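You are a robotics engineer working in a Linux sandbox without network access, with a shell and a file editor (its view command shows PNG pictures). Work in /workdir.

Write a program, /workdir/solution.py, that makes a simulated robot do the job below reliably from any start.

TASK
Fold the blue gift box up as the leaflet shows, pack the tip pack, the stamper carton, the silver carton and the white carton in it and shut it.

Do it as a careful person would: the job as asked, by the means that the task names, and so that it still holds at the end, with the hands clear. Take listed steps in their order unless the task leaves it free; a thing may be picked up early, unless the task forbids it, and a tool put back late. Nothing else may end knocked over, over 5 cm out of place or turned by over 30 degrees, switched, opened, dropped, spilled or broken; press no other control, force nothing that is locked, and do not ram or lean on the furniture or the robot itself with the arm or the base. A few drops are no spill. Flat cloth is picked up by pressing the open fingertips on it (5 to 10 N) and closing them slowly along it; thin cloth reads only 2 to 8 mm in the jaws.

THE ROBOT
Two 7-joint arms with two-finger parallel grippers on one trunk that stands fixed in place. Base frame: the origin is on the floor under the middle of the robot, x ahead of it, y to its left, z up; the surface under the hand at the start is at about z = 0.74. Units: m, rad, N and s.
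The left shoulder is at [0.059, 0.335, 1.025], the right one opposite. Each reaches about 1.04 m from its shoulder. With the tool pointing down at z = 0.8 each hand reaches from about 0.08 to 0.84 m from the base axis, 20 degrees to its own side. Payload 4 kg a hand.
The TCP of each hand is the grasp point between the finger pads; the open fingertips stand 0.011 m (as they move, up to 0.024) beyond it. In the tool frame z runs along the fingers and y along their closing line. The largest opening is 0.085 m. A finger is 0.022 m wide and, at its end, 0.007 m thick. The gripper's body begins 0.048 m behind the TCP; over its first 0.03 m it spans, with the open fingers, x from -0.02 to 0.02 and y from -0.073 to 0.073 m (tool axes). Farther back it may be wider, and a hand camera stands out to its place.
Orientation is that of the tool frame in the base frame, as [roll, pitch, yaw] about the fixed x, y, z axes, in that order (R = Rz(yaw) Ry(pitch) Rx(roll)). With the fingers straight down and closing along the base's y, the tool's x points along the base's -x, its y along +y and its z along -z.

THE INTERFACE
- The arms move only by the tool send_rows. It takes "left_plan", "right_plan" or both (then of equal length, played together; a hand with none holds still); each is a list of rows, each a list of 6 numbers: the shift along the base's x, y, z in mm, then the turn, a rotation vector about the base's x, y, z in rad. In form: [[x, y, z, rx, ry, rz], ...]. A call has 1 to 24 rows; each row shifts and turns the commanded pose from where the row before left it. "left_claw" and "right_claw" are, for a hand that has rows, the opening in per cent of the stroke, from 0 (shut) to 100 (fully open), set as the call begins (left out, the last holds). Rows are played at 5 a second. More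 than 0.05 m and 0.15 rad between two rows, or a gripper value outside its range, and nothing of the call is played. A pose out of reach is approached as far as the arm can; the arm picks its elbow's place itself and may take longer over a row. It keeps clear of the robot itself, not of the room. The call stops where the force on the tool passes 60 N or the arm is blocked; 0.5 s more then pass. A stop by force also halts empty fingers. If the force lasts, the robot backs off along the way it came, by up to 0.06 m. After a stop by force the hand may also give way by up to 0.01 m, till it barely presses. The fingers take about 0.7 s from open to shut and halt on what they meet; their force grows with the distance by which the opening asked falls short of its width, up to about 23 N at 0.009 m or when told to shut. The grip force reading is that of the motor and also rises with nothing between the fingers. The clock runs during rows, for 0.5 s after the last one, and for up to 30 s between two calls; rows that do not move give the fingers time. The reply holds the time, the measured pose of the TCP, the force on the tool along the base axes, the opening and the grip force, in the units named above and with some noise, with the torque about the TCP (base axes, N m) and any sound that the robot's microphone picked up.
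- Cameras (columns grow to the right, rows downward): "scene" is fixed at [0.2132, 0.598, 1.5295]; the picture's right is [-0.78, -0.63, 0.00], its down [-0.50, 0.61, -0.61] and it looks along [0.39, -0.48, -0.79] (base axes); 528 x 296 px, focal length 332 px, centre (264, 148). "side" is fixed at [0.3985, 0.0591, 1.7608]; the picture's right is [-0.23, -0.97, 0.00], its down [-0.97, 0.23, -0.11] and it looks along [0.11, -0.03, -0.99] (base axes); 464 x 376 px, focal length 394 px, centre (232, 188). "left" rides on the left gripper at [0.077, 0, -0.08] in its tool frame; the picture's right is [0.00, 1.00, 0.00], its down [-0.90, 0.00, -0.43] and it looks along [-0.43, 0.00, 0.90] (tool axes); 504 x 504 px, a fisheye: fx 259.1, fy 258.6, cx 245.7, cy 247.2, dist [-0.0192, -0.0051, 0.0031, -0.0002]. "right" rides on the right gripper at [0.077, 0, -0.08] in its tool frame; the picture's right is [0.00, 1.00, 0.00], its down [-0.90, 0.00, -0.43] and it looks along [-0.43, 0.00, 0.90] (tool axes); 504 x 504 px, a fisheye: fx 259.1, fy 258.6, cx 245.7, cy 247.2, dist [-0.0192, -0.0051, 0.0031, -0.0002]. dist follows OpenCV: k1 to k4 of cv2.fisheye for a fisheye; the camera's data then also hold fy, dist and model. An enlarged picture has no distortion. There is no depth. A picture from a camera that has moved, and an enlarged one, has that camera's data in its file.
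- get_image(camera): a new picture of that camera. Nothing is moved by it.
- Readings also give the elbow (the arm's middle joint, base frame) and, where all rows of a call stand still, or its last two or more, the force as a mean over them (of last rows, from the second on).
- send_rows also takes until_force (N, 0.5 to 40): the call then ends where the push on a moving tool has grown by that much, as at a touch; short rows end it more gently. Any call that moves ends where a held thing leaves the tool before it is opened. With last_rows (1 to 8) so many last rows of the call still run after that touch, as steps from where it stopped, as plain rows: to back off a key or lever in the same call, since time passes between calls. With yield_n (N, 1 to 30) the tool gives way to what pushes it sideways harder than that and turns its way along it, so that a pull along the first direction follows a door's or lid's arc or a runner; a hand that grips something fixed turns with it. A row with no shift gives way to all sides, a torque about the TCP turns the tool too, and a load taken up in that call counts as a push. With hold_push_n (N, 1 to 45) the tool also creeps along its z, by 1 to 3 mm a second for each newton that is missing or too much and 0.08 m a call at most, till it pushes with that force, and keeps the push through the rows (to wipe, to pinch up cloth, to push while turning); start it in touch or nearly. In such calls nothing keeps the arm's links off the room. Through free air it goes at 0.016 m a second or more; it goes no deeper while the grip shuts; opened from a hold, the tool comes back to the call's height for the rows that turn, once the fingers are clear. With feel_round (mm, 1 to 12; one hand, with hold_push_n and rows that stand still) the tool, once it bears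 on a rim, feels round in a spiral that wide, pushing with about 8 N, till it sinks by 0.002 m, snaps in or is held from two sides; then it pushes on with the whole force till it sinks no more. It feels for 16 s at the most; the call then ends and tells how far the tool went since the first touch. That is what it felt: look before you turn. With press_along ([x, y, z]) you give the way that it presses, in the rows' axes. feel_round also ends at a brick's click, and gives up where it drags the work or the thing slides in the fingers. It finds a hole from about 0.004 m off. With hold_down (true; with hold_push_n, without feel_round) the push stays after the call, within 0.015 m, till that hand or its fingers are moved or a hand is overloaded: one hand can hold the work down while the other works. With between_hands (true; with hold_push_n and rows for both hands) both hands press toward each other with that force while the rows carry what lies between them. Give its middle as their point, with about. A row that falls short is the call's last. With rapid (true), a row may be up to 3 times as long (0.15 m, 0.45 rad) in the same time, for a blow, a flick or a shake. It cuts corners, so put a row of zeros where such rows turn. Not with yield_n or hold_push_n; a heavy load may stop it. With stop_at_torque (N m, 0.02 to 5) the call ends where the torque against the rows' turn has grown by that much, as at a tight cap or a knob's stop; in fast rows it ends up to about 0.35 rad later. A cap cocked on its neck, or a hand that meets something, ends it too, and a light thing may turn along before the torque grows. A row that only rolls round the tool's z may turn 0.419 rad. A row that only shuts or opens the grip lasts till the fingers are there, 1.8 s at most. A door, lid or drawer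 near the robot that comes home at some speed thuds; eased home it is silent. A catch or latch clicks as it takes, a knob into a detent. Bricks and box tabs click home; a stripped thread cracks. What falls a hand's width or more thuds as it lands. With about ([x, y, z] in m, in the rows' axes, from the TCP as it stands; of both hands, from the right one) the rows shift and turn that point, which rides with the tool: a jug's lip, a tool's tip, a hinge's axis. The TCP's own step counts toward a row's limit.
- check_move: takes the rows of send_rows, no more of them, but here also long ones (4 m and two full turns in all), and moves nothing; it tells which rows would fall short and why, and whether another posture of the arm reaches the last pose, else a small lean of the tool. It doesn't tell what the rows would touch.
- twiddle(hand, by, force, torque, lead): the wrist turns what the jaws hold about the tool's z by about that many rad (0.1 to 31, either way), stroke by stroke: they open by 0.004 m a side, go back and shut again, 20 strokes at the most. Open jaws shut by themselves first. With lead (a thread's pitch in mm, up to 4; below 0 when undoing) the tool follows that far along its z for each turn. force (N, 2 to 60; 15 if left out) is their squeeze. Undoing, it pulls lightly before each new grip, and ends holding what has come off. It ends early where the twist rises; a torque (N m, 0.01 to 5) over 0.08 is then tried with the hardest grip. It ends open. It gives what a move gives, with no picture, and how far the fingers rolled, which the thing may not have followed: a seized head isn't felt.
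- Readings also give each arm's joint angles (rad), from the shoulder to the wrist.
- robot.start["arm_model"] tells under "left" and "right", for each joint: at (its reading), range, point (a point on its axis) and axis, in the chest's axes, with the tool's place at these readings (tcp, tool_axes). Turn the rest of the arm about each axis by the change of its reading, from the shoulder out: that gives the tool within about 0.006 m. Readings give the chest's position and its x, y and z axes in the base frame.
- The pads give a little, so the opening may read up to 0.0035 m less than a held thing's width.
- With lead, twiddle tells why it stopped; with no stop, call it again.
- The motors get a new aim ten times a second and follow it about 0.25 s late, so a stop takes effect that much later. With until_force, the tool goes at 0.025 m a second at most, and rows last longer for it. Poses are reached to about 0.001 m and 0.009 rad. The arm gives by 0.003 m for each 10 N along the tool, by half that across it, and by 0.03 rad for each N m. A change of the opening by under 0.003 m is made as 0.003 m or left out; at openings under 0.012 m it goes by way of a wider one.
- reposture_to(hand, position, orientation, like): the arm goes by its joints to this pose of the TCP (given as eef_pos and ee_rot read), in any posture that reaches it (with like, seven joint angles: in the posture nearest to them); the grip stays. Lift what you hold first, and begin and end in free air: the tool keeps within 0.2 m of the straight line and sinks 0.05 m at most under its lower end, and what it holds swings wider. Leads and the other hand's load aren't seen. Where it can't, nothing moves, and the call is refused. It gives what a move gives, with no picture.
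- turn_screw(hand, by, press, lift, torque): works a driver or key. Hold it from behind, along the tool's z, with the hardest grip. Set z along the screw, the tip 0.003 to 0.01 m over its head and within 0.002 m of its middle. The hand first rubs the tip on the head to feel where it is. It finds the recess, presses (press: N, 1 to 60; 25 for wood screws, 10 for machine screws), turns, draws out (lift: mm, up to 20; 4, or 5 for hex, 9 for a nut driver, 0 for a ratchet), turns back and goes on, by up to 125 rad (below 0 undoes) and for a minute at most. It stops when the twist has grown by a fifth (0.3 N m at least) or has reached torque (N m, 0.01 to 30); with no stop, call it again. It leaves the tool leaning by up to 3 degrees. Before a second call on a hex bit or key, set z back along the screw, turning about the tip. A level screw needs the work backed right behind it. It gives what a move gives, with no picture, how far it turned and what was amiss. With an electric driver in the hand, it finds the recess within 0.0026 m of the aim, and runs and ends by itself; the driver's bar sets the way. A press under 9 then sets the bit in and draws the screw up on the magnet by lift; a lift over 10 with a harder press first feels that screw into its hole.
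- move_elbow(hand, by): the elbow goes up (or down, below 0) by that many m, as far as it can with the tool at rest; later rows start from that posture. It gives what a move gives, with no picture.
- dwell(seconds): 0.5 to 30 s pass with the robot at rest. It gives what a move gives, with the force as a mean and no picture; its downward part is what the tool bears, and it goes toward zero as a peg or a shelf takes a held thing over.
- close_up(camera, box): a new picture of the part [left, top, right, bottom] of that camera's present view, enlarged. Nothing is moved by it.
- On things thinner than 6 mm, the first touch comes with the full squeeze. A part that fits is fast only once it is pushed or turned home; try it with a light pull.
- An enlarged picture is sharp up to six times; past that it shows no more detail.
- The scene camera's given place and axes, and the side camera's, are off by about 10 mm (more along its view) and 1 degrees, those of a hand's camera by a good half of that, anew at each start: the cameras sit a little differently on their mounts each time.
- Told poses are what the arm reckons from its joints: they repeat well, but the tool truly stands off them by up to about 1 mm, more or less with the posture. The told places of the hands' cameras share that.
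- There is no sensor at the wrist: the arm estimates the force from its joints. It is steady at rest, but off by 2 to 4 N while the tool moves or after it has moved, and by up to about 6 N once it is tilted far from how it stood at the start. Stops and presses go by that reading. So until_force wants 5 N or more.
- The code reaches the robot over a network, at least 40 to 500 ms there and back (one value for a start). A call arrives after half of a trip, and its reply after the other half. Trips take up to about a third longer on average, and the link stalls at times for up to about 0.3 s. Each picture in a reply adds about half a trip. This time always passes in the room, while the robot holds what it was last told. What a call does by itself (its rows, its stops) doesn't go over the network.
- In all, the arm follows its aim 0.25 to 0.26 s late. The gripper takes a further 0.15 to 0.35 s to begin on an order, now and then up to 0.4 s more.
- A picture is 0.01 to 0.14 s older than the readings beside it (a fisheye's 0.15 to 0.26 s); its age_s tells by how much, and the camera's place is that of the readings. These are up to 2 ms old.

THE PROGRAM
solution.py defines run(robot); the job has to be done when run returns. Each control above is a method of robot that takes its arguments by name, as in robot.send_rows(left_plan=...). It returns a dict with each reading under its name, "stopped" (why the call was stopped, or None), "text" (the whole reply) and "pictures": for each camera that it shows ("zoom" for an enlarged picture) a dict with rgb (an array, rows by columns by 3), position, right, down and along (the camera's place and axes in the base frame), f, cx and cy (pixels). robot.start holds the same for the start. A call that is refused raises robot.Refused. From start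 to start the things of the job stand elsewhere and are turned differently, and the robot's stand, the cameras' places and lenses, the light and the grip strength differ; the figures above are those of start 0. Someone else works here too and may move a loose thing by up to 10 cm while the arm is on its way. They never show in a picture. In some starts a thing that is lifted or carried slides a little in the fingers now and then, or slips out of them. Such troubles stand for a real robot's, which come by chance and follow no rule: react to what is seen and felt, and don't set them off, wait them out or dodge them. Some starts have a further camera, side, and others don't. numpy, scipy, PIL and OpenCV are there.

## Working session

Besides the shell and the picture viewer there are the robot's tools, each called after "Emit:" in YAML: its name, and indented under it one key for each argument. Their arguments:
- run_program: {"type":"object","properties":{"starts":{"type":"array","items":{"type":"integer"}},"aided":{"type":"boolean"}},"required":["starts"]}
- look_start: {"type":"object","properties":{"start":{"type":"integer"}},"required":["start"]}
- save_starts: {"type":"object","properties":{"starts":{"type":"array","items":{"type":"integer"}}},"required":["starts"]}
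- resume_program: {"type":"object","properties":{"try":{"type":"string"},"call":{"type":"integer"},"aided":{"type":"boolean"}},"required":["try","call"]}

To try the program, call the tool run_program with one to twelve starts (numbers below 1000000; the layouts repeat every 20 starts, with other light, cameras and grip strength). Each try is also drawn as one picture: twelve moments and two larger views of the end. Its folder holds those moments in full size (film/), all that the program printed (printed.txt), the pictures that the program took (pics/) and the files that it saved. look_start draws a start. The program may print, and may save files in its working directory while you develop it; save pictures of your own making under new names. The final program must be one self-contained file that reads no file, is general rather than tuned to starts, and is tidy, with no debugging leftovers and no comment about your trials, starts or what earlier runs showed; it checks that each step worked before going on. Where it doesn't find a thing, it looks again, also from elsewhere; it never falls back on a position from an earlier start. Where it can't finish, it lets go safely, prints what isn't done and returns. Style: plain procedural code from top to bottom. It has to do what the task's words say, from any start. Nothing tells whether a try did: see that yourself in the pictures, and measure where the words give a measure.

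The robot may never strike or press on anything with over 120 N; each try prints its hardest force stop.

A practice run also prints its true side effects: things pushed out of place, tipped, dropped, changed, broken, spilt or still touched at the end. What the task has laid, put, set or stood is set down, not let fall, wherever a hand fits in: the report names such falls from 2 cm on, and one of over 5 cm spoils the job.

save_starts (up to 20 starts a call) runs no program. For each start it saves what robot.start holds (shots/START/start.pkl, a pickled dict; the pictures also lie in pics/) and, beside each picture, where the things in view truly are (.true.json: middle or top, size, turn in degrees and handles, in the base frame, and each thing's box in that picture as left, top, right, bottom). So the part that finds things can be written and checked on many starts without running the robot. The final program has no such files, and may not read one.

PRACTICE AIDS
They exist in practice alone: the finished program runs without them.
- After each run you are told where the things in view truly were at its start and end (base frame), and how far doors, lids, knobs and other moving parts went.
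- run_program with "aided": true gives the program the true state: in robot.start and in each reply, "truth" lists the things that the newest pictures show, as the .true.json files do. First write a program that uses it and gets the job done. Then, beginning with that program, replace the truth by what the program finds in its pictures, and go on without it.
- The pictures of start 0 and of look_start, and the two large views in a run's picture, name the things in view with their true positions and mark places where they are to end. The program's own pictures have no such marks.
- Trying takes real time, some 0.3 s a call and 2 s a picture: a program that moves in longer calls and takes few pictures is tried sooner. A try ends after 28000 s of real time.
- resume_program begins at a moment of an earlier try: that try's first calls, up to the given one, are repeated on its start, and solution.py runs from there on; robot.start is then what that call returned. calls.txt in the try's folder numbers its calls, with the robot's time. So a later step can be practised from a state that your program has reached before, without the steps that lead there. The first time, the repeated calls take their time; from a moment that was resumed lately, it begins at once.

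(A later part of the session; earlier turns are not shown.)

Emit:
resume_program:
  try: "032_start1"
  call: 134
  aided: true

```text
start 1: the program ran to its end; ended at 400 s after 56 calls; force stops 0; side effects: none; picture: runs/042_start1/film.png
truly, at the start (base frame, m): blue gift box middle [0.504, 0.174, 0.741], turned -7.0 degrees; tip pack middle [0.504, -0.108, 0.756], turned 167.0 degrees; blue gift box inside top [0.504, 0.176, 0.743], turned -7.0 degrees; stamper carton middle [0.491, -0.18, 0.76], turned 170.0 degrees; silver carton middle [0.48, -0.247, 0.759], turned 168.0 degrees; white carton middle [0.469, -0.31, 0.759], turned 169.0 degrees; blue gift box back wall middle [0.514, 0.264, 0.741], turned to -0.0 degrees (shut 90.0, open 0.0); blue gift box left side middle [0.399, 0.186, 0.741], turned to -0.0 degrees (shut 90.0, open 0.0); blue gift box left back ear middle [0.409, 0.276, 0.741], turned to 0.0 degrees (shut 90.0, open 0.0); blue gift box right side middle [0.609, 0.162, 0.741], turned to -0.0 degrees (shut 90.0, open 0.0); blue gift box right back ear middle [0.619, 0.251, 0.741], turned to 0.0 degrees (shut 90.0, open 0.0); blue gift box front wall middle [0.493, 0.084, 0.741], turned to -0.0 degrees (shut 90.0, open 0.0); blue gift box lid middle [0.524, 0.349, 0.741], turned to -0.0 degrees (shut 90.0, open 0.0); blue gift box wall top middle [0.49, 0.057, 0.741], turned to -0.0 degrees (shut 90.0, open 0.0); blue gift box left front ear middle [0.388, 0.094, 0.741], turned to -0.0 degrees (shut 90.0, open 0.0); blue gift box left lid wing middle [0.43, 0.363, 0.741], turned to 0.0 degrees (shut 90.0, open 0.0)
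truly, at the end (base frame, m): blue gift box middle [0.505, 0.16, 0.742], turned -7.0 degrees; tip pack middle [0.504, -0.108, 0.756], turned 167.0 degrees; blue gift box inside top [0.505, 0.162, 0.743], turned -7.0 degrees; stamper carton middle [0.491, -0.18, 0.76], turned 170.0 degrees; silver carton middle [0.48, -0.247, 0.759], turned 168.0 degrees; white carton middle [0.469, -0.31, 0.759], turned 169.0 degrees; blue gift box left back ear middle [0.457, 0.224, 0.766], turned to 100.0 degrees (shut 90.0, open 0.0); blue gift box right back ear middle [0.567, 0.218, 0.766], turned to 87.1 degrees (shut 90.0, open 0.0); blue gift box back wall middle [0.515, 0.25, 0.742], turned to -0.0 degrees (shut 90.0, open 0.0); blue gift box wall top middle [0.498, 0.097, 0.79], turned to 90.1 degrees (shut 90.0, open 0.0); blue gift box left side middle [0.424, 0.169, 0.766], turned to 89.3 degrees (shut 90.0, open 0.0); blue gift box right side middle [0.586, 0.151, 0.766], turned to 89.2 degrees (shut 90.0, open 0.0); blue gift box inner wall middle [0.498, 0.101, 0.766], turned to 89.0 degrees (shut 90.0, open 0.0); blue gift box front wall middle [0.497, 0.094, 0.766], turned to 89.4 degrees (shut 90.0, open 0.0); blue gift box lid flap middle [0.534, 0.413, 0.751], turned to 29.4 degrees (shut 90.0, open 0.0); blue gift box left front ear middle [0.445, 0.103, 0.766], turned to 89.6 degrees (shut 90.0, open 0.0)
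truly, parts that move: blue gift box back wall turns from 90 (shut) to 0 (open) degrees: -0 at the start, -0.2 to 0.3 on the way, -0 at the end; blue gift box left side turns from 90 (shut) to 0 (open) degrees: -0 at the start, -0 to 89.5 on the way, 89.3 at the end; blue gift box left back ear turns from 90 (shut) to 0 (open) degrees: 0 at the start, 0 to 100.1 on the way, 100 at the end; blue gift box right side turns from 90 (shut) to 0 (open) degrees: -0 at the start, -0 to 89.5 on the way, 89.2 at the end; blue gift box right back ear turns from 90 (shut) to 0 (open) degrees: 0 at the start, 0 to 87.2 on the way, 87.1 at the end; blue gift box front wall turns from 90 (shut) to 0 (open) degrees: -0 at the start, -0 to 89.4 on the way, 89.4 at the end; blue gift box lid turns from 90 (shut) to 0 (open) degrees: -0 at the start, -0.2 to 0.2 on the way, 0 at the end; blue gift box wall top turns from 90 (shut) to 0 (open) degrees: -0 at the start, -0 to 90.4 on the way, 90.1 at the end
291s hold r:[-0.5 20.6  6.3] e[ 2.4  4.9 13.9] F[-3.8  0.7 31.3] g42.3 |  box[-0.  1.  1.] 0 t0
297s edge l:[ -0.3 259.6   3.2] e[-0.4  9.3  0.9] F[ 2.1 12.3 -1.7] g34.3 |  box[0. 0. 1.] 0 t0
300s up l:[ -0.5 245.2  32.7] e[-0.6  6.9  3.1] F[-1.1  9.1  3.7] g33.6 | FLAP=49 box[ 0. -1.  1.] 0 t0
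304s pinch l:[  2.7 255.3  29.9] e[ 2.4 14.4 11.7] F[ 0.9 16.8 16.8] g1.0 | FLAP=48 box[ 2. -8.  1.] 0 t0
315s carry l:[  0.2  61.4 188.5] e[ 0.3  0.3 -0.2] F[ 1.3 -0.8 -0.5] g0.0 r:[ 1.1 15.6  5.9] e[ 3.9  0.1 13.7] F[-3.4 -5.4 33.1] g42.0 |  box[ 2. -8.  1.] 0 t0
319s flat l:[  0.7 240.7  18.3] e[0.7 0.6 0.1] F[ 1.4 -1.3 -0.6] g0.0 r:[ 1.1 15.8  5.9] e[ 3.9  0.3 13.7] F[-3.3 -6.1 33.3] g42.0 | FLAP=30 box[ 2. -8.  1.] 0 t0
326s let r:[ 0.8 16.4 94.1] e[-1.3 -0.4 -2.8] F[-2.5 -0.5  0.6] g40.3 | FLAP=30 box[-0. -8.  2.] 0 t0
335s hold r:[ -3.8 141.2   8. ] e[-1.4  3.2 12.4] F[-3.8 -1.6 24.4] g39.5 | FLAP=30 box[ 1. -8.  2.] 0 t0
342s over l:[  0.7 213.8  30.4] e[0.6 1.  0.2] F[ 3.2 -0.5 -0.6] g31.8 | FLAP=30 box[ 1. -8.  2.] 0 t0
344s rest | FLAP=30 box[ 1. -8.  2.] 0 t0
354s edge l:[-96.7 192.6   2.6] e[-7.   0.6  0.4] F[-11.7   0.4   6.9] g34.7 | FLAP=30 box[ 1. -8.  2.] 0 t0
356s up l:[-83.9 192.4  29.1] e[-6.1  0.4 -0.5] F[-9.6  1.   4.2] g34.3 | FLAP=30 lw=42 box[ 2. -9.  2.] -1 t0
363s over l:[-32.9 192.4  16. ] e[2.4 0.4 1.2] F[ 2.5 -0.9  2.9] g32.5 | FLAP=30 lw=152 box[ 3. -9.  2.] -1 t0
366s rest | FLAP=30 lw=88 box[ 3. -9.  2.] -1 t0
374s edge l:[ 99.3 194.1   4.8] e[9.4 1.9 2.8] F[14.5  2.   0.4] g34.7 | FLAP=30 lw=88 rw=4 box[  1. -10.   2.] 0 t0
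377s up l:[ 84.6 194.1  33.3] e[6.8 2.  4. ] F[10.   1.8  2.9] g33.9 | FLAP=29 lw=88 rw=51 box[  1. -10.   2.] 0 t0
384s over l:[ 37.1 191.9  16.3] e[ 1.6 -0.2  1.6] F[ 2.4 -0.3  3.2] g32.5 | FLAP=29 lw=88 rw=153 box[  1. -10.   2.] 0 t0
387s rest | FLAP=29 lw=88 rw=89 box[  1. -10.   2.] 0 t0
400s end | FLAP=29 box[ 1. -9.  2.] 0 t0
```

```bash
cd /workdir && cat dev/motion.py && cat dev/steps.py && cat dev/dbg.py
```

```text
import re

import numpy as np
import cv2
from scipy.spatial.transform import Rotation

HANDS = ("left", "right")
DOWN = np.diag([-1.0, 1.0, -1.0])
SHOULDERS = {"left": (59.0, 335.0), "right": (59.0, -335.0)}
now = {}


class Trouble(Exception):
    pass


def rot_z(deg):
    c, s = np.cos(np.radians(deg)), np.sin(np.radians(deg))
    return np.array([[c, -s, 0.0], [s, c, 0.0], [0.0, 0.0, 1.0]])


def unit(deg):
    return np.array([np.cos(np.radians(deg)), np.sin(np.radians(deg))])


def lean_turn(lean):
    return Rotation.from_rotvec(np.radians([-lean[1], lean[0], 0.0])).as_matrix()


def axes_of(pose):
    return lean_turn(pose[4:6]) @ rot_z(pose[3] - 180.0) @ DOWN


def tip_length(gap):
    return np.sqrt(56.8 ** 2 - (gap / 2 - 5.44) ** 2) - 32.5


def to_base(frame, points):
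    return np.asarray(points, float) @ rot_z(frame[3]).T + frame[:3]


def to_frame(frame, points):
    return (np.asarray(points, float) - frame[:3]) @ rot_z(frame[3])


def pose_in(frame, tip, spin, lean=(0, 0), gap=0.0, finger=None):
    """finger: a direction (u, v); tip then means the inner edge of the fingertip on that side."""
    turn = rot_z(frame[3])[:2, :2]
    pose = np.concatenate([to_base(frame, tip), [spin + frame[3]], turn @ np.array(lean, float)])
    axes = axes_of(pose)
    across = 0.0 if finger is None else np.sign(axes[:2, 1] @ turn @ finger) * gap / 2
    pose[:3] -= axes @ [0.0, across, tip_length(gap)]
    return pose


def measured(hand):
    axes = Rotation.from_euler("xyz", now["reply"][hand + "_ee_rot"]).as_matrix()
    side = -axes[:2, 2]
    lean = side * np.degrees(np.arctan2(np.linalg.norm(side), -axes[2, 2])) / (np.linalg.norm(side) + 1e-12)
    ahead = lean_turn(lean).T @ axes[:, 0]
    roll = np.degrees(now["reply"][hand + "_joint angles"][6])
    forearm = np.subtract(now["reply"][hand + "_eef_pos"], now["reply"][hand + "_elbow"]) - 0.31 * axes[:, 2]
    before = np.degrees(np.arctan2(forearm[1], forearm[0])) + (roll if hand == "right" else -roll)
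    spin = before + (np.degrees(np.arctan2(ahead[1], ahead[0])) - before + 180) % 360 - 180
    return np.concatenate([1000 * np.array(now["reply"][hand + "_eef_pos"]), [spin], lean])


def spread(poses, pace, turn_pace):
    """Row numbers at which the poses are reached."""
    steps = np.diff(poses, axis=0)
    turns = np.hypot(steps[:, 3], np.linalg.norm(steps[:, 4:], axis=1))
    need = np.maximum(np.linalg.norm(steps[:, :3], axis=1) / pace, turns / turn_pace)
    return np.concatenate([[0.0], np.cumsum(need + 1e-6)])


def move(plans, gaps=None, pace=45.0, turn_pace=8.0, rest=0, carrying=False, **options):
    routes = {hand: np.vstack([now[hand], poses]) for hand, poses in plans.items()}
    marks = {hand: spread(route, pace, turn_pace) for hand, route in routes.items()}
    count = max(1, *(int(np.ceil(mark[-1] - 1e-3)) for mark in marks.values()))
    for hand, mark in marks.items():
        at = np.append(np.linspace(0, mark[-1], count + 1), [mark[-1]] * rest)
        routes[hand] = np.array([np.interp(at, mark, column) for column in routes[hand].T]).T
    for first in range(0, count + rest, 24):
        call = dict(options)
        for hand, route in routes.items():
            part = route[first:first + 25]
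            call[hand + "_plan"] = [
                (b[:3] - a[:3]).tolist() + Rotation.from_matrix(axes_of(b) @ axes_of(a).T).as_rotvec().tolist()
                for a, b in zip(part, part[1:])]
            if gaps and hand in gaps:
                call[hand + "_claw"] = float(np.clip(gaps[hand] / 0.85, 0, 100))
        now["reply"] = now["robot"].send_rows(**call)
        stopped = now["reply"]["stopped"] or next((line for line in now["reply"]["text"].splitlines() if "out of reach" in line), None)
        if stopped:
            row = first + int(re.search(r"row (\d+)|$", stopped).group(1) or 1)
            for hand, route in routes.items():
                now[hand] = measured(hand)
                if "until_force" in options:
                    way = route[-1, :3] - route[0, :3]
                    now[hand] = route[0] + (route[-1] - route[0]) * ((now[hand] - route[0])[:3] @ way) / (way @ way + 1e-9)
            if "left the tool" in stopped and not carrying:
                return move({hand: route[row:] for hand, route in routes.items()}, gaps, pace, turn_pace, **options)
            return stopped
        for hand, route in routes.items():
            now[hand] = route[first:first + 25][-1].copy()
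    return None


def go(hand, poses, gap=None, **options):
    stopped = move({hand: poses}, None if gap is None else {hand: gap}, **options)
    if stopped and "until_force" not in options:
        raise Trouble(f"the {hand} hand was stopped: {stopped}")
    return stopped


def shifted(hand, by):
    return now[hand] + np.concatenate([by, np.zeros(3)])


def touch_down(hand, depth):
    if not go(hand, [shifted(hand, [0, 0, -depth])], pace=3.0, until_force=6):
        raise Trouble(f"the {hand} hand felt nothing under it")


def give(hand):
    """How far the hand must be sent to press one newton straight down, given the arm's springiness."""
    out = (now[hand][:2] - SHOULDERS[hand]) / 1000
    return -(0.27 + 1.17 * out @ out) * np.append(0.38 * out / np.linalg.norm(out), 1.0)


def bear(hand, newtons):
    way = give(hand)
    newtons = min(newtons, 25.0 / np.linalg.norm(way))
    go(hand, [shifted(hand, (newtons - 10) * way)], pace=5.0, rest=1)
    go(hand, [now[hand]], rest=5, hold_push_n=newtons, hold_down=True, press_along=(way / np.linalg.norm(way)).tolist())


def let_up(hand, height):
    rest = measured(hand)
    now[hand] = rest + np.append(force(hand)[2] * give(hand), np.zeros(3))
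    go(hand, [rest], pace=5.0)
    settle(hand)
    go(hand, [shifted(hand, [0, 0, height])])


def settle(hand):
    now[hand] = measured(hand)


def force(hand):
    return np.array(now["reply"][hand + "_wrist_force"])


def gap_of(hand):
    return 1000 * now["reply"][hand + "_finger_gap"]


def wait(seconds):
    now["reply"] = now["robot"].dwell(seconds=seconds)


def raise_elbow(hand):
    now["reply"] = now["robot"].move_elbow(hand=hand, by=0.3)


def hold_down(hand, box, at, spin, lean, gap):
    go(hand, [pose_in(box, [at[0], at[1], 90], spin, lean, gap)], gap)
    go(hand, [pose_in(box, [at[0], at[1], 16], spin, lean, gap)])
    touch_down(hand, 25)
    bear(hand, 35)


def lift_edge(hand, box, hinge, out, length, spin, lean=(0, 0), gap=85.0):
    """Catch a flat panel's edge with the inside of one finger and tip it up."""
    hinge, out = np.array(hinge, float), np.array(out, float)
    lean = np.array(lean) + 3.0 * out

    def at(reach, height):
        return pose_in(box, [*(hinge + reach * out), height], spin, lean, gap, out)
    go(hand, [at(length + 6, 90)], gap)
    go(hand, [at(length + 6, 9)])
    touch_down(hand, 18)
    floor = now[hand][2] - at(0, 0)[2] - 1.0
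    go(hand, [at(length + 6, floor), at(length - 11, floor)], pace=3.0)
    go(hand, [at((length - 11) * np.cos(a), floor + (length - 5.5) * np.sin(a)) for a in np.radians(np.arange(5, 56, 5))], pace=4.0)
    st('up', box, hand)
    return at


def raise_side(box, sign):
    hold_down("right", box, (-15 * sign, -35), -90, (0, -30), 60)
    at = lift_edge("left", box, (81.5 * sign, 10), (sign, 0), 48, 90)
    arc = [at(36 * np.cos(a) + 1.5 * np.sin(a), 1.5 + 36 * np.sin(a)) for a in np.radians(np.arange(60, 131, 5))]
    go("left", arc, pace=8.0)
    go("left", [now["left"]], rest=23, hold_push_n=12, press_along=list(rot_z(box[3]) @ [-sign * 0.45, 0, -0.9]))
    st('over', box, 'left', 'right')
    settle("left")
    go("left", arc[::-2] + [at(25, 40), at(25, 90)], pace=15.0)
    st('rest', box)


def fold_ear(hand, box, su, sv, top=150):
    def peg(angle, clear=0.0, height=None):
        along, normal = np.array([-np.sin(np.radians(angle)), np.cos(np.radians(angle))]), unit(angle)
        a, b = np.array([np.interp(angle, [0, 90, 150], [83, 84, 88]), 63.2]) + 33 * along + (14 + clear) * normal
        height = height or np.interp(angle, [40, 90], [9, 20])
        return pose_in(box, [su * a, sv * (b - 3), height], 0, (3 * su, 12 * sv))
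    go(hand, [peg(0, 32, 80)], 0)
    go(hand, [peg(0, 32)])
    go(hand, [peg(a) for a in np.linspace(0, top, 11)], pace=12.0)
    wait(4)
    st('ear', box, hand)
    go(hand, [peg(a) for a in np.arange(top, 59, -15)] + [peg(60, 0, 80)], pace=20.0)
    st('rest', box)


def beside(box, hinge, out, spin, reach, height, gap=32.0):
    """Pose of the outer finger's inner edge, so far out from a crease and so high."""
    out = np.array(out, float)
    return pose_in(box, [*(hinge + reach * out), height], spin, 8.0 * out, gap, out)


def tip_up(hand, box, hinge, out, spin, length):
    at = lambda reach, height: beside(box, hinge, out, spin, reach, height)
    go(hand, [at(length + 6, 90)], 32)
    go(hand, [at(length + 6, 9)])
    touch_down(hand, 18)
    floor = now[hand][2] - at(0, 0)[2] - 1.0
    go(hand, [at(length + 6, floor), at(length - 11, floor)], pace=3.0)
    st('edge', box, hand)
    go(hand, [at((length - 11) * np.cos(a), floor + (length - 5.5) * np.sin(a)) for a in np.radians(np.arange(5, 56, 5))], pace=4.0)
    st('up', box, hand)


def fold_over(hand, box, hinge, out, spin, r, top, seconds=4):
    at = lambda reach, height: beside(box, hinge, out, spin, reach, height)
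    arc = [at(r * np.cos(a) + 1.5 * np.sin(a), 1.5 + r * np.sin(a) - 1.5 * np.cos(a)) for a in np.radians(np.linspace(60, top, 16))]
    go(hand, arc, 32, pace=8.0)
    wait(seconds)
    st('over', box, hand)
    go(hand, arc[::-2] + [at(20, 32), at(20, 90)], pace=15.0)
    st('rest', box)


def take_panel(hand, box, hinge, out, spin, r, depth):
    go(hand, [beside(box, hinge, out, spin, reach, height) for reach, height in ((0.5 * r, 0.95 * r), (0.2 * r + 1.5, r), (0.14 * depth + 1.5, depth))], pace=6.0)
    go(hand, [beside(box, hinge, out, spin, 0.14 * depth + 1.5, depth, 3.0)], 0, pace=4.0, rest=2)
    st('pinch', box, hand)


np.set_printoptions(precision=1, suppress=True, linewidth=200)
AB = {'left side': 'LS', 'right side': 'RS', 'left front ear': 'lfe', 'right front ear': 'rfe', 'left back ear': 'lbe', 'right back ear': 'rbe',
      'front wall': 'FW', 'wall top': 'WT', 'inner wall': 'IW', 'back wall': 'BW', 'lid': 'LID', 'lid flap': 'FLAP', 'left lid wing': 'lw', 'right lid wing': 'rw'}


HIDE = []


def things():
    return {t['name'].replace('blue gift box ', ''): t for t in now['reply'].get('truth', [])}


def true_box():
    b = things()['blue gift box']
    return np.array([b['centre'][0] * 1000, b['centre'][1] * 1000, 740.0, b['yaw']])


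class Spy:
    def __init__(self, robot):
        self.robot = robot; self.start = robot.start; self.Refused = robot.Refused
    def __getattr__(self, name):
        def call(**k):
            r = getattr(self.robot, name)(**k)
            for l in r['text'].split('\n'):
                if not l.startswith(('left_', 'right_', 'time_s', 'chest', 'left joints', 'right joints')) and name not in ('get_image', 'close_up') and l.strip() and 'by as much as was asked' not in l and 'held thing left' not in l:
                    print('   >>', l[:200])
            return r
        return call


def dbg_init(robot):
    now['robot'] = Spy(robot)
    now['reply'] = robot.start
    for h in HANDS:
        now[h] = measured(h)


def st(tag, box, *hands):
    r = now['reply']; th = things(); s = ''
    for h in hands:
        m = measured(h); tip = to_frame(box, m[:3] + axes_of(m) @ [0, 0, tip_length(gap_of(h))])
        s += f" {h[0]}:{tip} e{(m[:3] - now[h][:3]) @ rot_z(box[3])} F{force(h) @ rot_z(box[3])} g{gap_of(h):.1f}"
    a = ' '.join(f"{AB[n]}={th[n]['now']:.0f}" for n in AB if n in th and abs(th[n]['now']) >= 1 and AB[n] not in HIDE)
    b = th.get('blue gift box')
    bs = '' if b is None else f"box{to_frame(box, np.array(b['centre']) * 1000).round()} {b['yaw'] - box[3]:.0f} t{b['tilt']}"
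    print(f"{r['time_s']:.0f}s {tag}{s} | {a} {bs}")


CAM = {}


def zoom(cam, box, p, half):
    if cam not in CAM:
        CAM[cam] = now['robot'].get_image(camera=cam)['pictures'][cam]
    pic = CAM[cam]
    d = to_base(box, p) / 1000 - pic['position']; z = d @ pic['along']
    x = pic['cx'] + pic['f'] * (d @ pic['right']) / z; y = pic['cy'] + pic['f'] * (d @ pic['down']) / z; k = pic['f'] * half / 1000 / z
    h, w = pic['rgb'].shape[:2]
    r = now['robot'].close_up(camera=cam, box=[int(max(0, x - k * w / h)), int(max(0, y - k)), int(min(w, x + k * w / h)), int(min(h, y + k))])
    now['reply'] = {**now['reply'], 'truth': r.get('truth', [])}


def look(cam):
    r = now['robot'].get_image(camera=cam)
    now['reply'] = {**now['reply'], 'truth': r.get('truth', [])}
    return r['pictures'][cam]


def jt(*hands):
    for h in hands or HANDS:
        print('   ', h, ' '.join(f'{a:.2f}' for a in now['reply'][h + '_joint angles']), np.array(now['reply'][h + '_elbow']) * 1000)
```

```bash
cd /workdir && for f in e6 e7 e8 e10 e11 e12 e15; do echo "#### $f"; cat dev/$f.py; done
```

```text
#### e6


def run(robot):
    dbg_init(robot)
    box = true_box()
    move({'left': [pose_in(box, [-60, 120, 200], 90)], 'right': [pose_in(box, [0, -120, 200], -90, (0, -30))]})
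    zoom('side', box, [0, 0, 0], 130)
    raise_side(box, -1)
    go('left', [pose_in(box, [0, 80, 120], 90)])
    let_up('right', 40)
    box = true_box()
    raise_side(box, 1)
    go('left', [pose_in(box, [60, 100, 100], 0, (0, 12))])
    zoom('scene', box, [0, 40, 20], 130)
    box = true_box()
    for su in (1, -1):
        fold_ear('left', box, su, 1)
    let_up('right')
    move({'right': [pose_in(box, [0, -150, 120], 0, (0, -12))], 'left': [pose_in(box, [0, 25, 100], 90, (0, 20))]})
    hold_down('left', box, (0, 25), 90, (0, 20), 30)
    zoom('scene', box, [0, -40, 20], 130)
    box = true_box()
    for su in (1, -1):
        fold_ear('right', box, su, -1, 140)
    zoom('scene', box, [0, -40, 20], 130)
    wait(0.5)
#### e7


def run(robot):
    dbg_init(robot)
    zoom('scene', np.array([501, 171, 740, -7.0]), [0, -70, 20], 130)
    box = true_box()
    at = lift_edge("right", box, (0, -121.3), (0, -1), 45.2, 0, (0, -1), 65)

    def held(wall, panel, reach=22):
        top = np.array([-66.6, 1.4]) + 54.7 * unit(180 - wall)
        v, z = top + reach * unit(180 - panel)
        return pose_in(box, [0, v, z], 0, (0, panel - 90), 0)
    go('right', [at(24 * np.cos(a) + 1.5 * np.sin(a), 1.5 + 30 * np.sin(a)) for a in np.radians([60, 70, 80])], pace=6.0)
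    st('80', box, 'right')
    go('right', [held(0, 80, 18)], 0, pace=10.0, rest=4)
    st('pinch', box, 'right')
    for a0, a1 in ((0, 30), (30, 60), (60, 92)):
        go('right', [held(a, 80 + a * 0.2, 18) for a in np.linspace(a0, a1, 5)], pace=6.0)
        st(f'carry{a1}', box, 'right')
    wait(4)
    st('dwell', box, 'right')
    zoom('scene', box, [0, -70, 40], 100)
#### e8


def run(robot):
    dbg_init(robot)
    zoom('scene', np.array([501, 171, 740, -7.0]), [0, -70, 20], 130)
    box = true_box()
    OUT, IN = (0, -1), (0, 1)
    P = lambda v, z, lean, gap, finger: pose_in(box, [0, v, z], 0, (0, lean), gap, finger)
    crease = np.array([-64.0, 55.0])
    arc = lambda a: P(*(crease + 25 * unit(180 - a) + 1.5 * unit(270 - a)), np.interp(a, [100, 180], [5, -10]), 24, OUT)
    go('right', [arc(100)], 24, pace=4.0, rest=2)
    st('open', box, 'right')
    for a0, a1 in ((100, 140), (140, 180)):
        go('right', [arc(a) for a in np.linspace(a0, a1, 5)], pace=5.0)
        st(f'over{a1}', box, 'right')
    go('right', [P(-39, 56.5, -10, 0, OUT)], 0, pace=4.0, rest=2)
    st('shut', box, 'right')
    go('right', [P(-37, 56.5, 6, 0, OUT)], 0, pace=4.0)
    go('right', [P(-36, 56.5, 6, 36, IN)], 36, pace=5.0, rest=2)
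    st('reopen', box, 'right')
    zoom('scene', box, [0, -60, 40], 80)
    for z in (45, 35, 25):
        go('right', [P(-33.5, z, 0 if z < 45 else 3, 36, IN)], pace=4.0)
        st(f'down{z}', box, 'right')
    zoom('scene', box, [0, -60, 40], 80)
    for gap in (26, 18, 12, 0):
        go('right', [P(-68, 25, 0, max(gap, 9), OUT)], gap, pace=3.0, rest=3)
        st(f'gap{gap}', box, 'right')
    zoom('scene', box, [0, -60, 40], 80)
#### e10


def run(robot):
    dbg_init(robot)
    zoom('scene', np.array([501, 171, 740, -7.0]), [0, -70, 20], 130)
    box = true_box()
    R = lambda u, z, lean: pose_in(box, [u, -63.3, z], 0, (lean, 0), 9)
    go('right', [now['right']], 15, rest=2)
    go('right', [R(0, 20, 0), R(45, 20, 10)], pace=8.0, turn_pace=4.0, rest=1)
    go('right', [now['right']], 0, rest=4)
    st('shut', box, 'right')
    let_up('left', 80)
    L = lambda z: pose_in(box, [-48, -62, z], 90, (-15, 10), 0)
    go('left', [pose_in(box, [-48, 0, 90], 90, (-15, 20), 0), L(72)], 0, pace=20.0)
    st('over', box, 'left', 'right')
    for z in (50, 45, 40, 35):
        go('left', [L(z)], pace=3.0, rest=2)
        st(f'z{z}', box, 'left', 'right')
    go('right', [R(45, 10, 10)], pace=3.0, rest=2)
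    st(f'rdown', box, 'left', 'right')
    zoom('scene', box, [0, -60, 40], 80)
    go('left', [L(80)], pace=6.0, rest=2)
    st('up', box, 'right')
    go('right', [R(45, 20, 10)], 60, rest=4)
    wait(2)
    st('rest', box, 'right')
#### e11


def run(robot):
    dbg_init(robot)
    zoom('scene', np.array([501, 171, 740, -7.0]), [0, -70, 20], 130)
    box = true_box()
    print({k: v for k, v in things()['wall top'].items()})
    go('left', [pose_in(box, [0, 80, 120], 90, (0, 10))])
    P = lambda v, z, gap: pose_in(box, [0, v, z], 0, (0, 0), gap)
    go('right', [pose_in(box, [45, -63, 80], 0, (0, 0), 60)], pace=15.0)
    st('up', box, 'right')
    go('right', [P(-61.5, 72, 0)], 0, rest=3)
    for z in (48, 42, 36, 30, 25):
        go('right', [P(-61.5, z, 0)], pace=3.0, rest=2)
        st(f'z{z}', box, 'right')
    wait(4)
    st('dwell', box, 'right')
    go('right', [P(-62, 80, 0)], pace=6.0, rest=2)
    st('up', box, 'right')
    zoom('scene', box, [0, -60, 40], 80)
    wait(2)
    st('rest', box, 'right')
#### e12


def run(robot):
    dbg_init(robot)
    HIDE.extend('LS RS lfe rfe FW WT IW lbe rbe'.split())
    zoom('side', np.array([501, 171, 740, -7.0]), [0, 120, 20], 170)
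    box = true_box()
    move({'left': [pose_in(box, [0, 280, 120], 0)], 'right': [pose_in(box, [0, 20, 120], -90, (0, -20))]})
    hold_down('right', box, (0, 20), -90, (0, -20), 40)
    st('hold', box, 'right')
    tip_up('left', box, (0, 237.8), (0, 1), 0, 39)

    def held(a, flap, reach=17):
        return pose_in(box, [0, *([66.6, 1.4] + 171.2 * unit(a) + reach * unit(a + flap))], 0, (0, 90 - a - flap), 0)
    take_panel('left', box, (0, 237.8), (0, 1), 0, 28, 18)
    way = [held(a, 82 - a * 0.7) for a in range(0, 91, 10)]
    go('left', way, pace=15.0)
    wait(3)
    st('carry', box, 'left', 'right')
    go('left', way[::-1], pace=15.0)
    st('flat', box, 'left', 'right')
    let_up('right', 90); st('let', box, 'right')
    hold_down('right', box, (0, 142), -90, (0, -30), 40)
    st('hold', box, 'right')
    go('left', [beside(box, (0, 237.8), (0, 1), 0, 8, 24)], 32, pace=4.0, rest=1)
    fold_over('left', box, (0, 237.8), (0, 1), 0, 28, 112, 2)
    go('left', [pose_in(box, [-60, 220, 100], 90)])
    for su in (-1, 1):
        tip_up('left', box, (77 * su, 192), (su, 0), 90, 39)
        fold_over('left', box, (77 * su, 192), (su, 0), 90, 28, 160)
    go('left', [pose_in(box, [0, 300, 150], 90, (0, 40))], 0)
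    let_up('right', 5)
    go('right', [pose_in(box, [0, 130, 40], -90, (0, -30), 40), pose_in(box, [0, 60, 120], -90, (0, -30), 40)], pace=10.0)
    zoom('scene', box, [0, 150, 20], 150)
    wait(0.5)
    st('end', box)
#### e15


def run(robot):
    dbg_init(robot)
    HIDE.extend('LS RS lfe rfe FW WT IW lbe rbe'.split())
    now['right'][:3] -= [4.3, 2.6, 12.4]
    bear('right', -18)
    go('right', [shifted('right', [0, 0, 15])])
    zoom('side', np.array([501, 171, 740, -7.0]), [0, 30, 70], 160)
    box = true_box()
    hinge = np.array([66.6, 49.3])

    def behind(a, reach, lean, off=0.0):
        return pose_in(box, [0, *([66.6, 1.4] + reach * unit(a) + (12.5 + off) * unit(a - 90))], 90, (0, lean))

    def on_lid(a, reach=72, lean=15, into=0.0):
        return pose_in(box, [0, *(hinge + reach * unit(90 + a) + (1.4 - into + 11 * abs(np.cos(np.radians(a + lean)))) * unit(a))], 90, (0, lean))

    def tuck(v, z):
        return pose_in(box, [0, v - 10, z - 4.6], -90, (0, -25))
    go('right', [tuck(-62.5, 65)])
    touch_down('right', 20)
    bear('right', 14)
    st('hold', box, 'right')
    go('left', [behind(a, np.interp(a, [50, 90], [160, 120]), np.interp(a, [40, 90], [40, 15])) for a in np.linspace(27, 90, 8)], pace=12.0)
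    zoom('scene', box, [0, 30, 70], 160)
    for lo, hi in ((5, 45), (45, 63)):
        go('left', [on_lid(a) for a in np.linspace(lo, hi, 6)], pace=8.0)
        st(f'L{hi}', box, 'left', 'right')
    bear('right', -14)
    go('right', [tuck(-72, 62), tuck(-72, 78)], pace=6.0)
    st('free', box, 'left')
    zoom('scene', box, [0, -20, 60], 110)
    go('right', [tuck(-52, 78)], pace=5.0)
    st('tuck', box, 'left', 'right')
    move({'left': [on_lid(76)], 'right': [tuck(-54, 66)]}, pace=3.0)
    st('L76', box, 'left', 'right')
    zoom('scene', box, [0, -20, 60], 110)
    go('right', [tuck(-90, 80)], pace=10.0)
    st('off', box, 'left')
    go('left', [on_lid(90)], pace=3.0)
    st('L90', box, 'left')
    go('left', [on_lid(90, into=8)], pace=3.0)
    wait(4)
    st('press', box, 'left')
    go('left', [on_lid(90, into=-60)], pace=6.0)
    st('up', box, 'left')
    wait(10)
    zoom('scene', box, [0, 0, 40], 110)
    st('rest', box)
```

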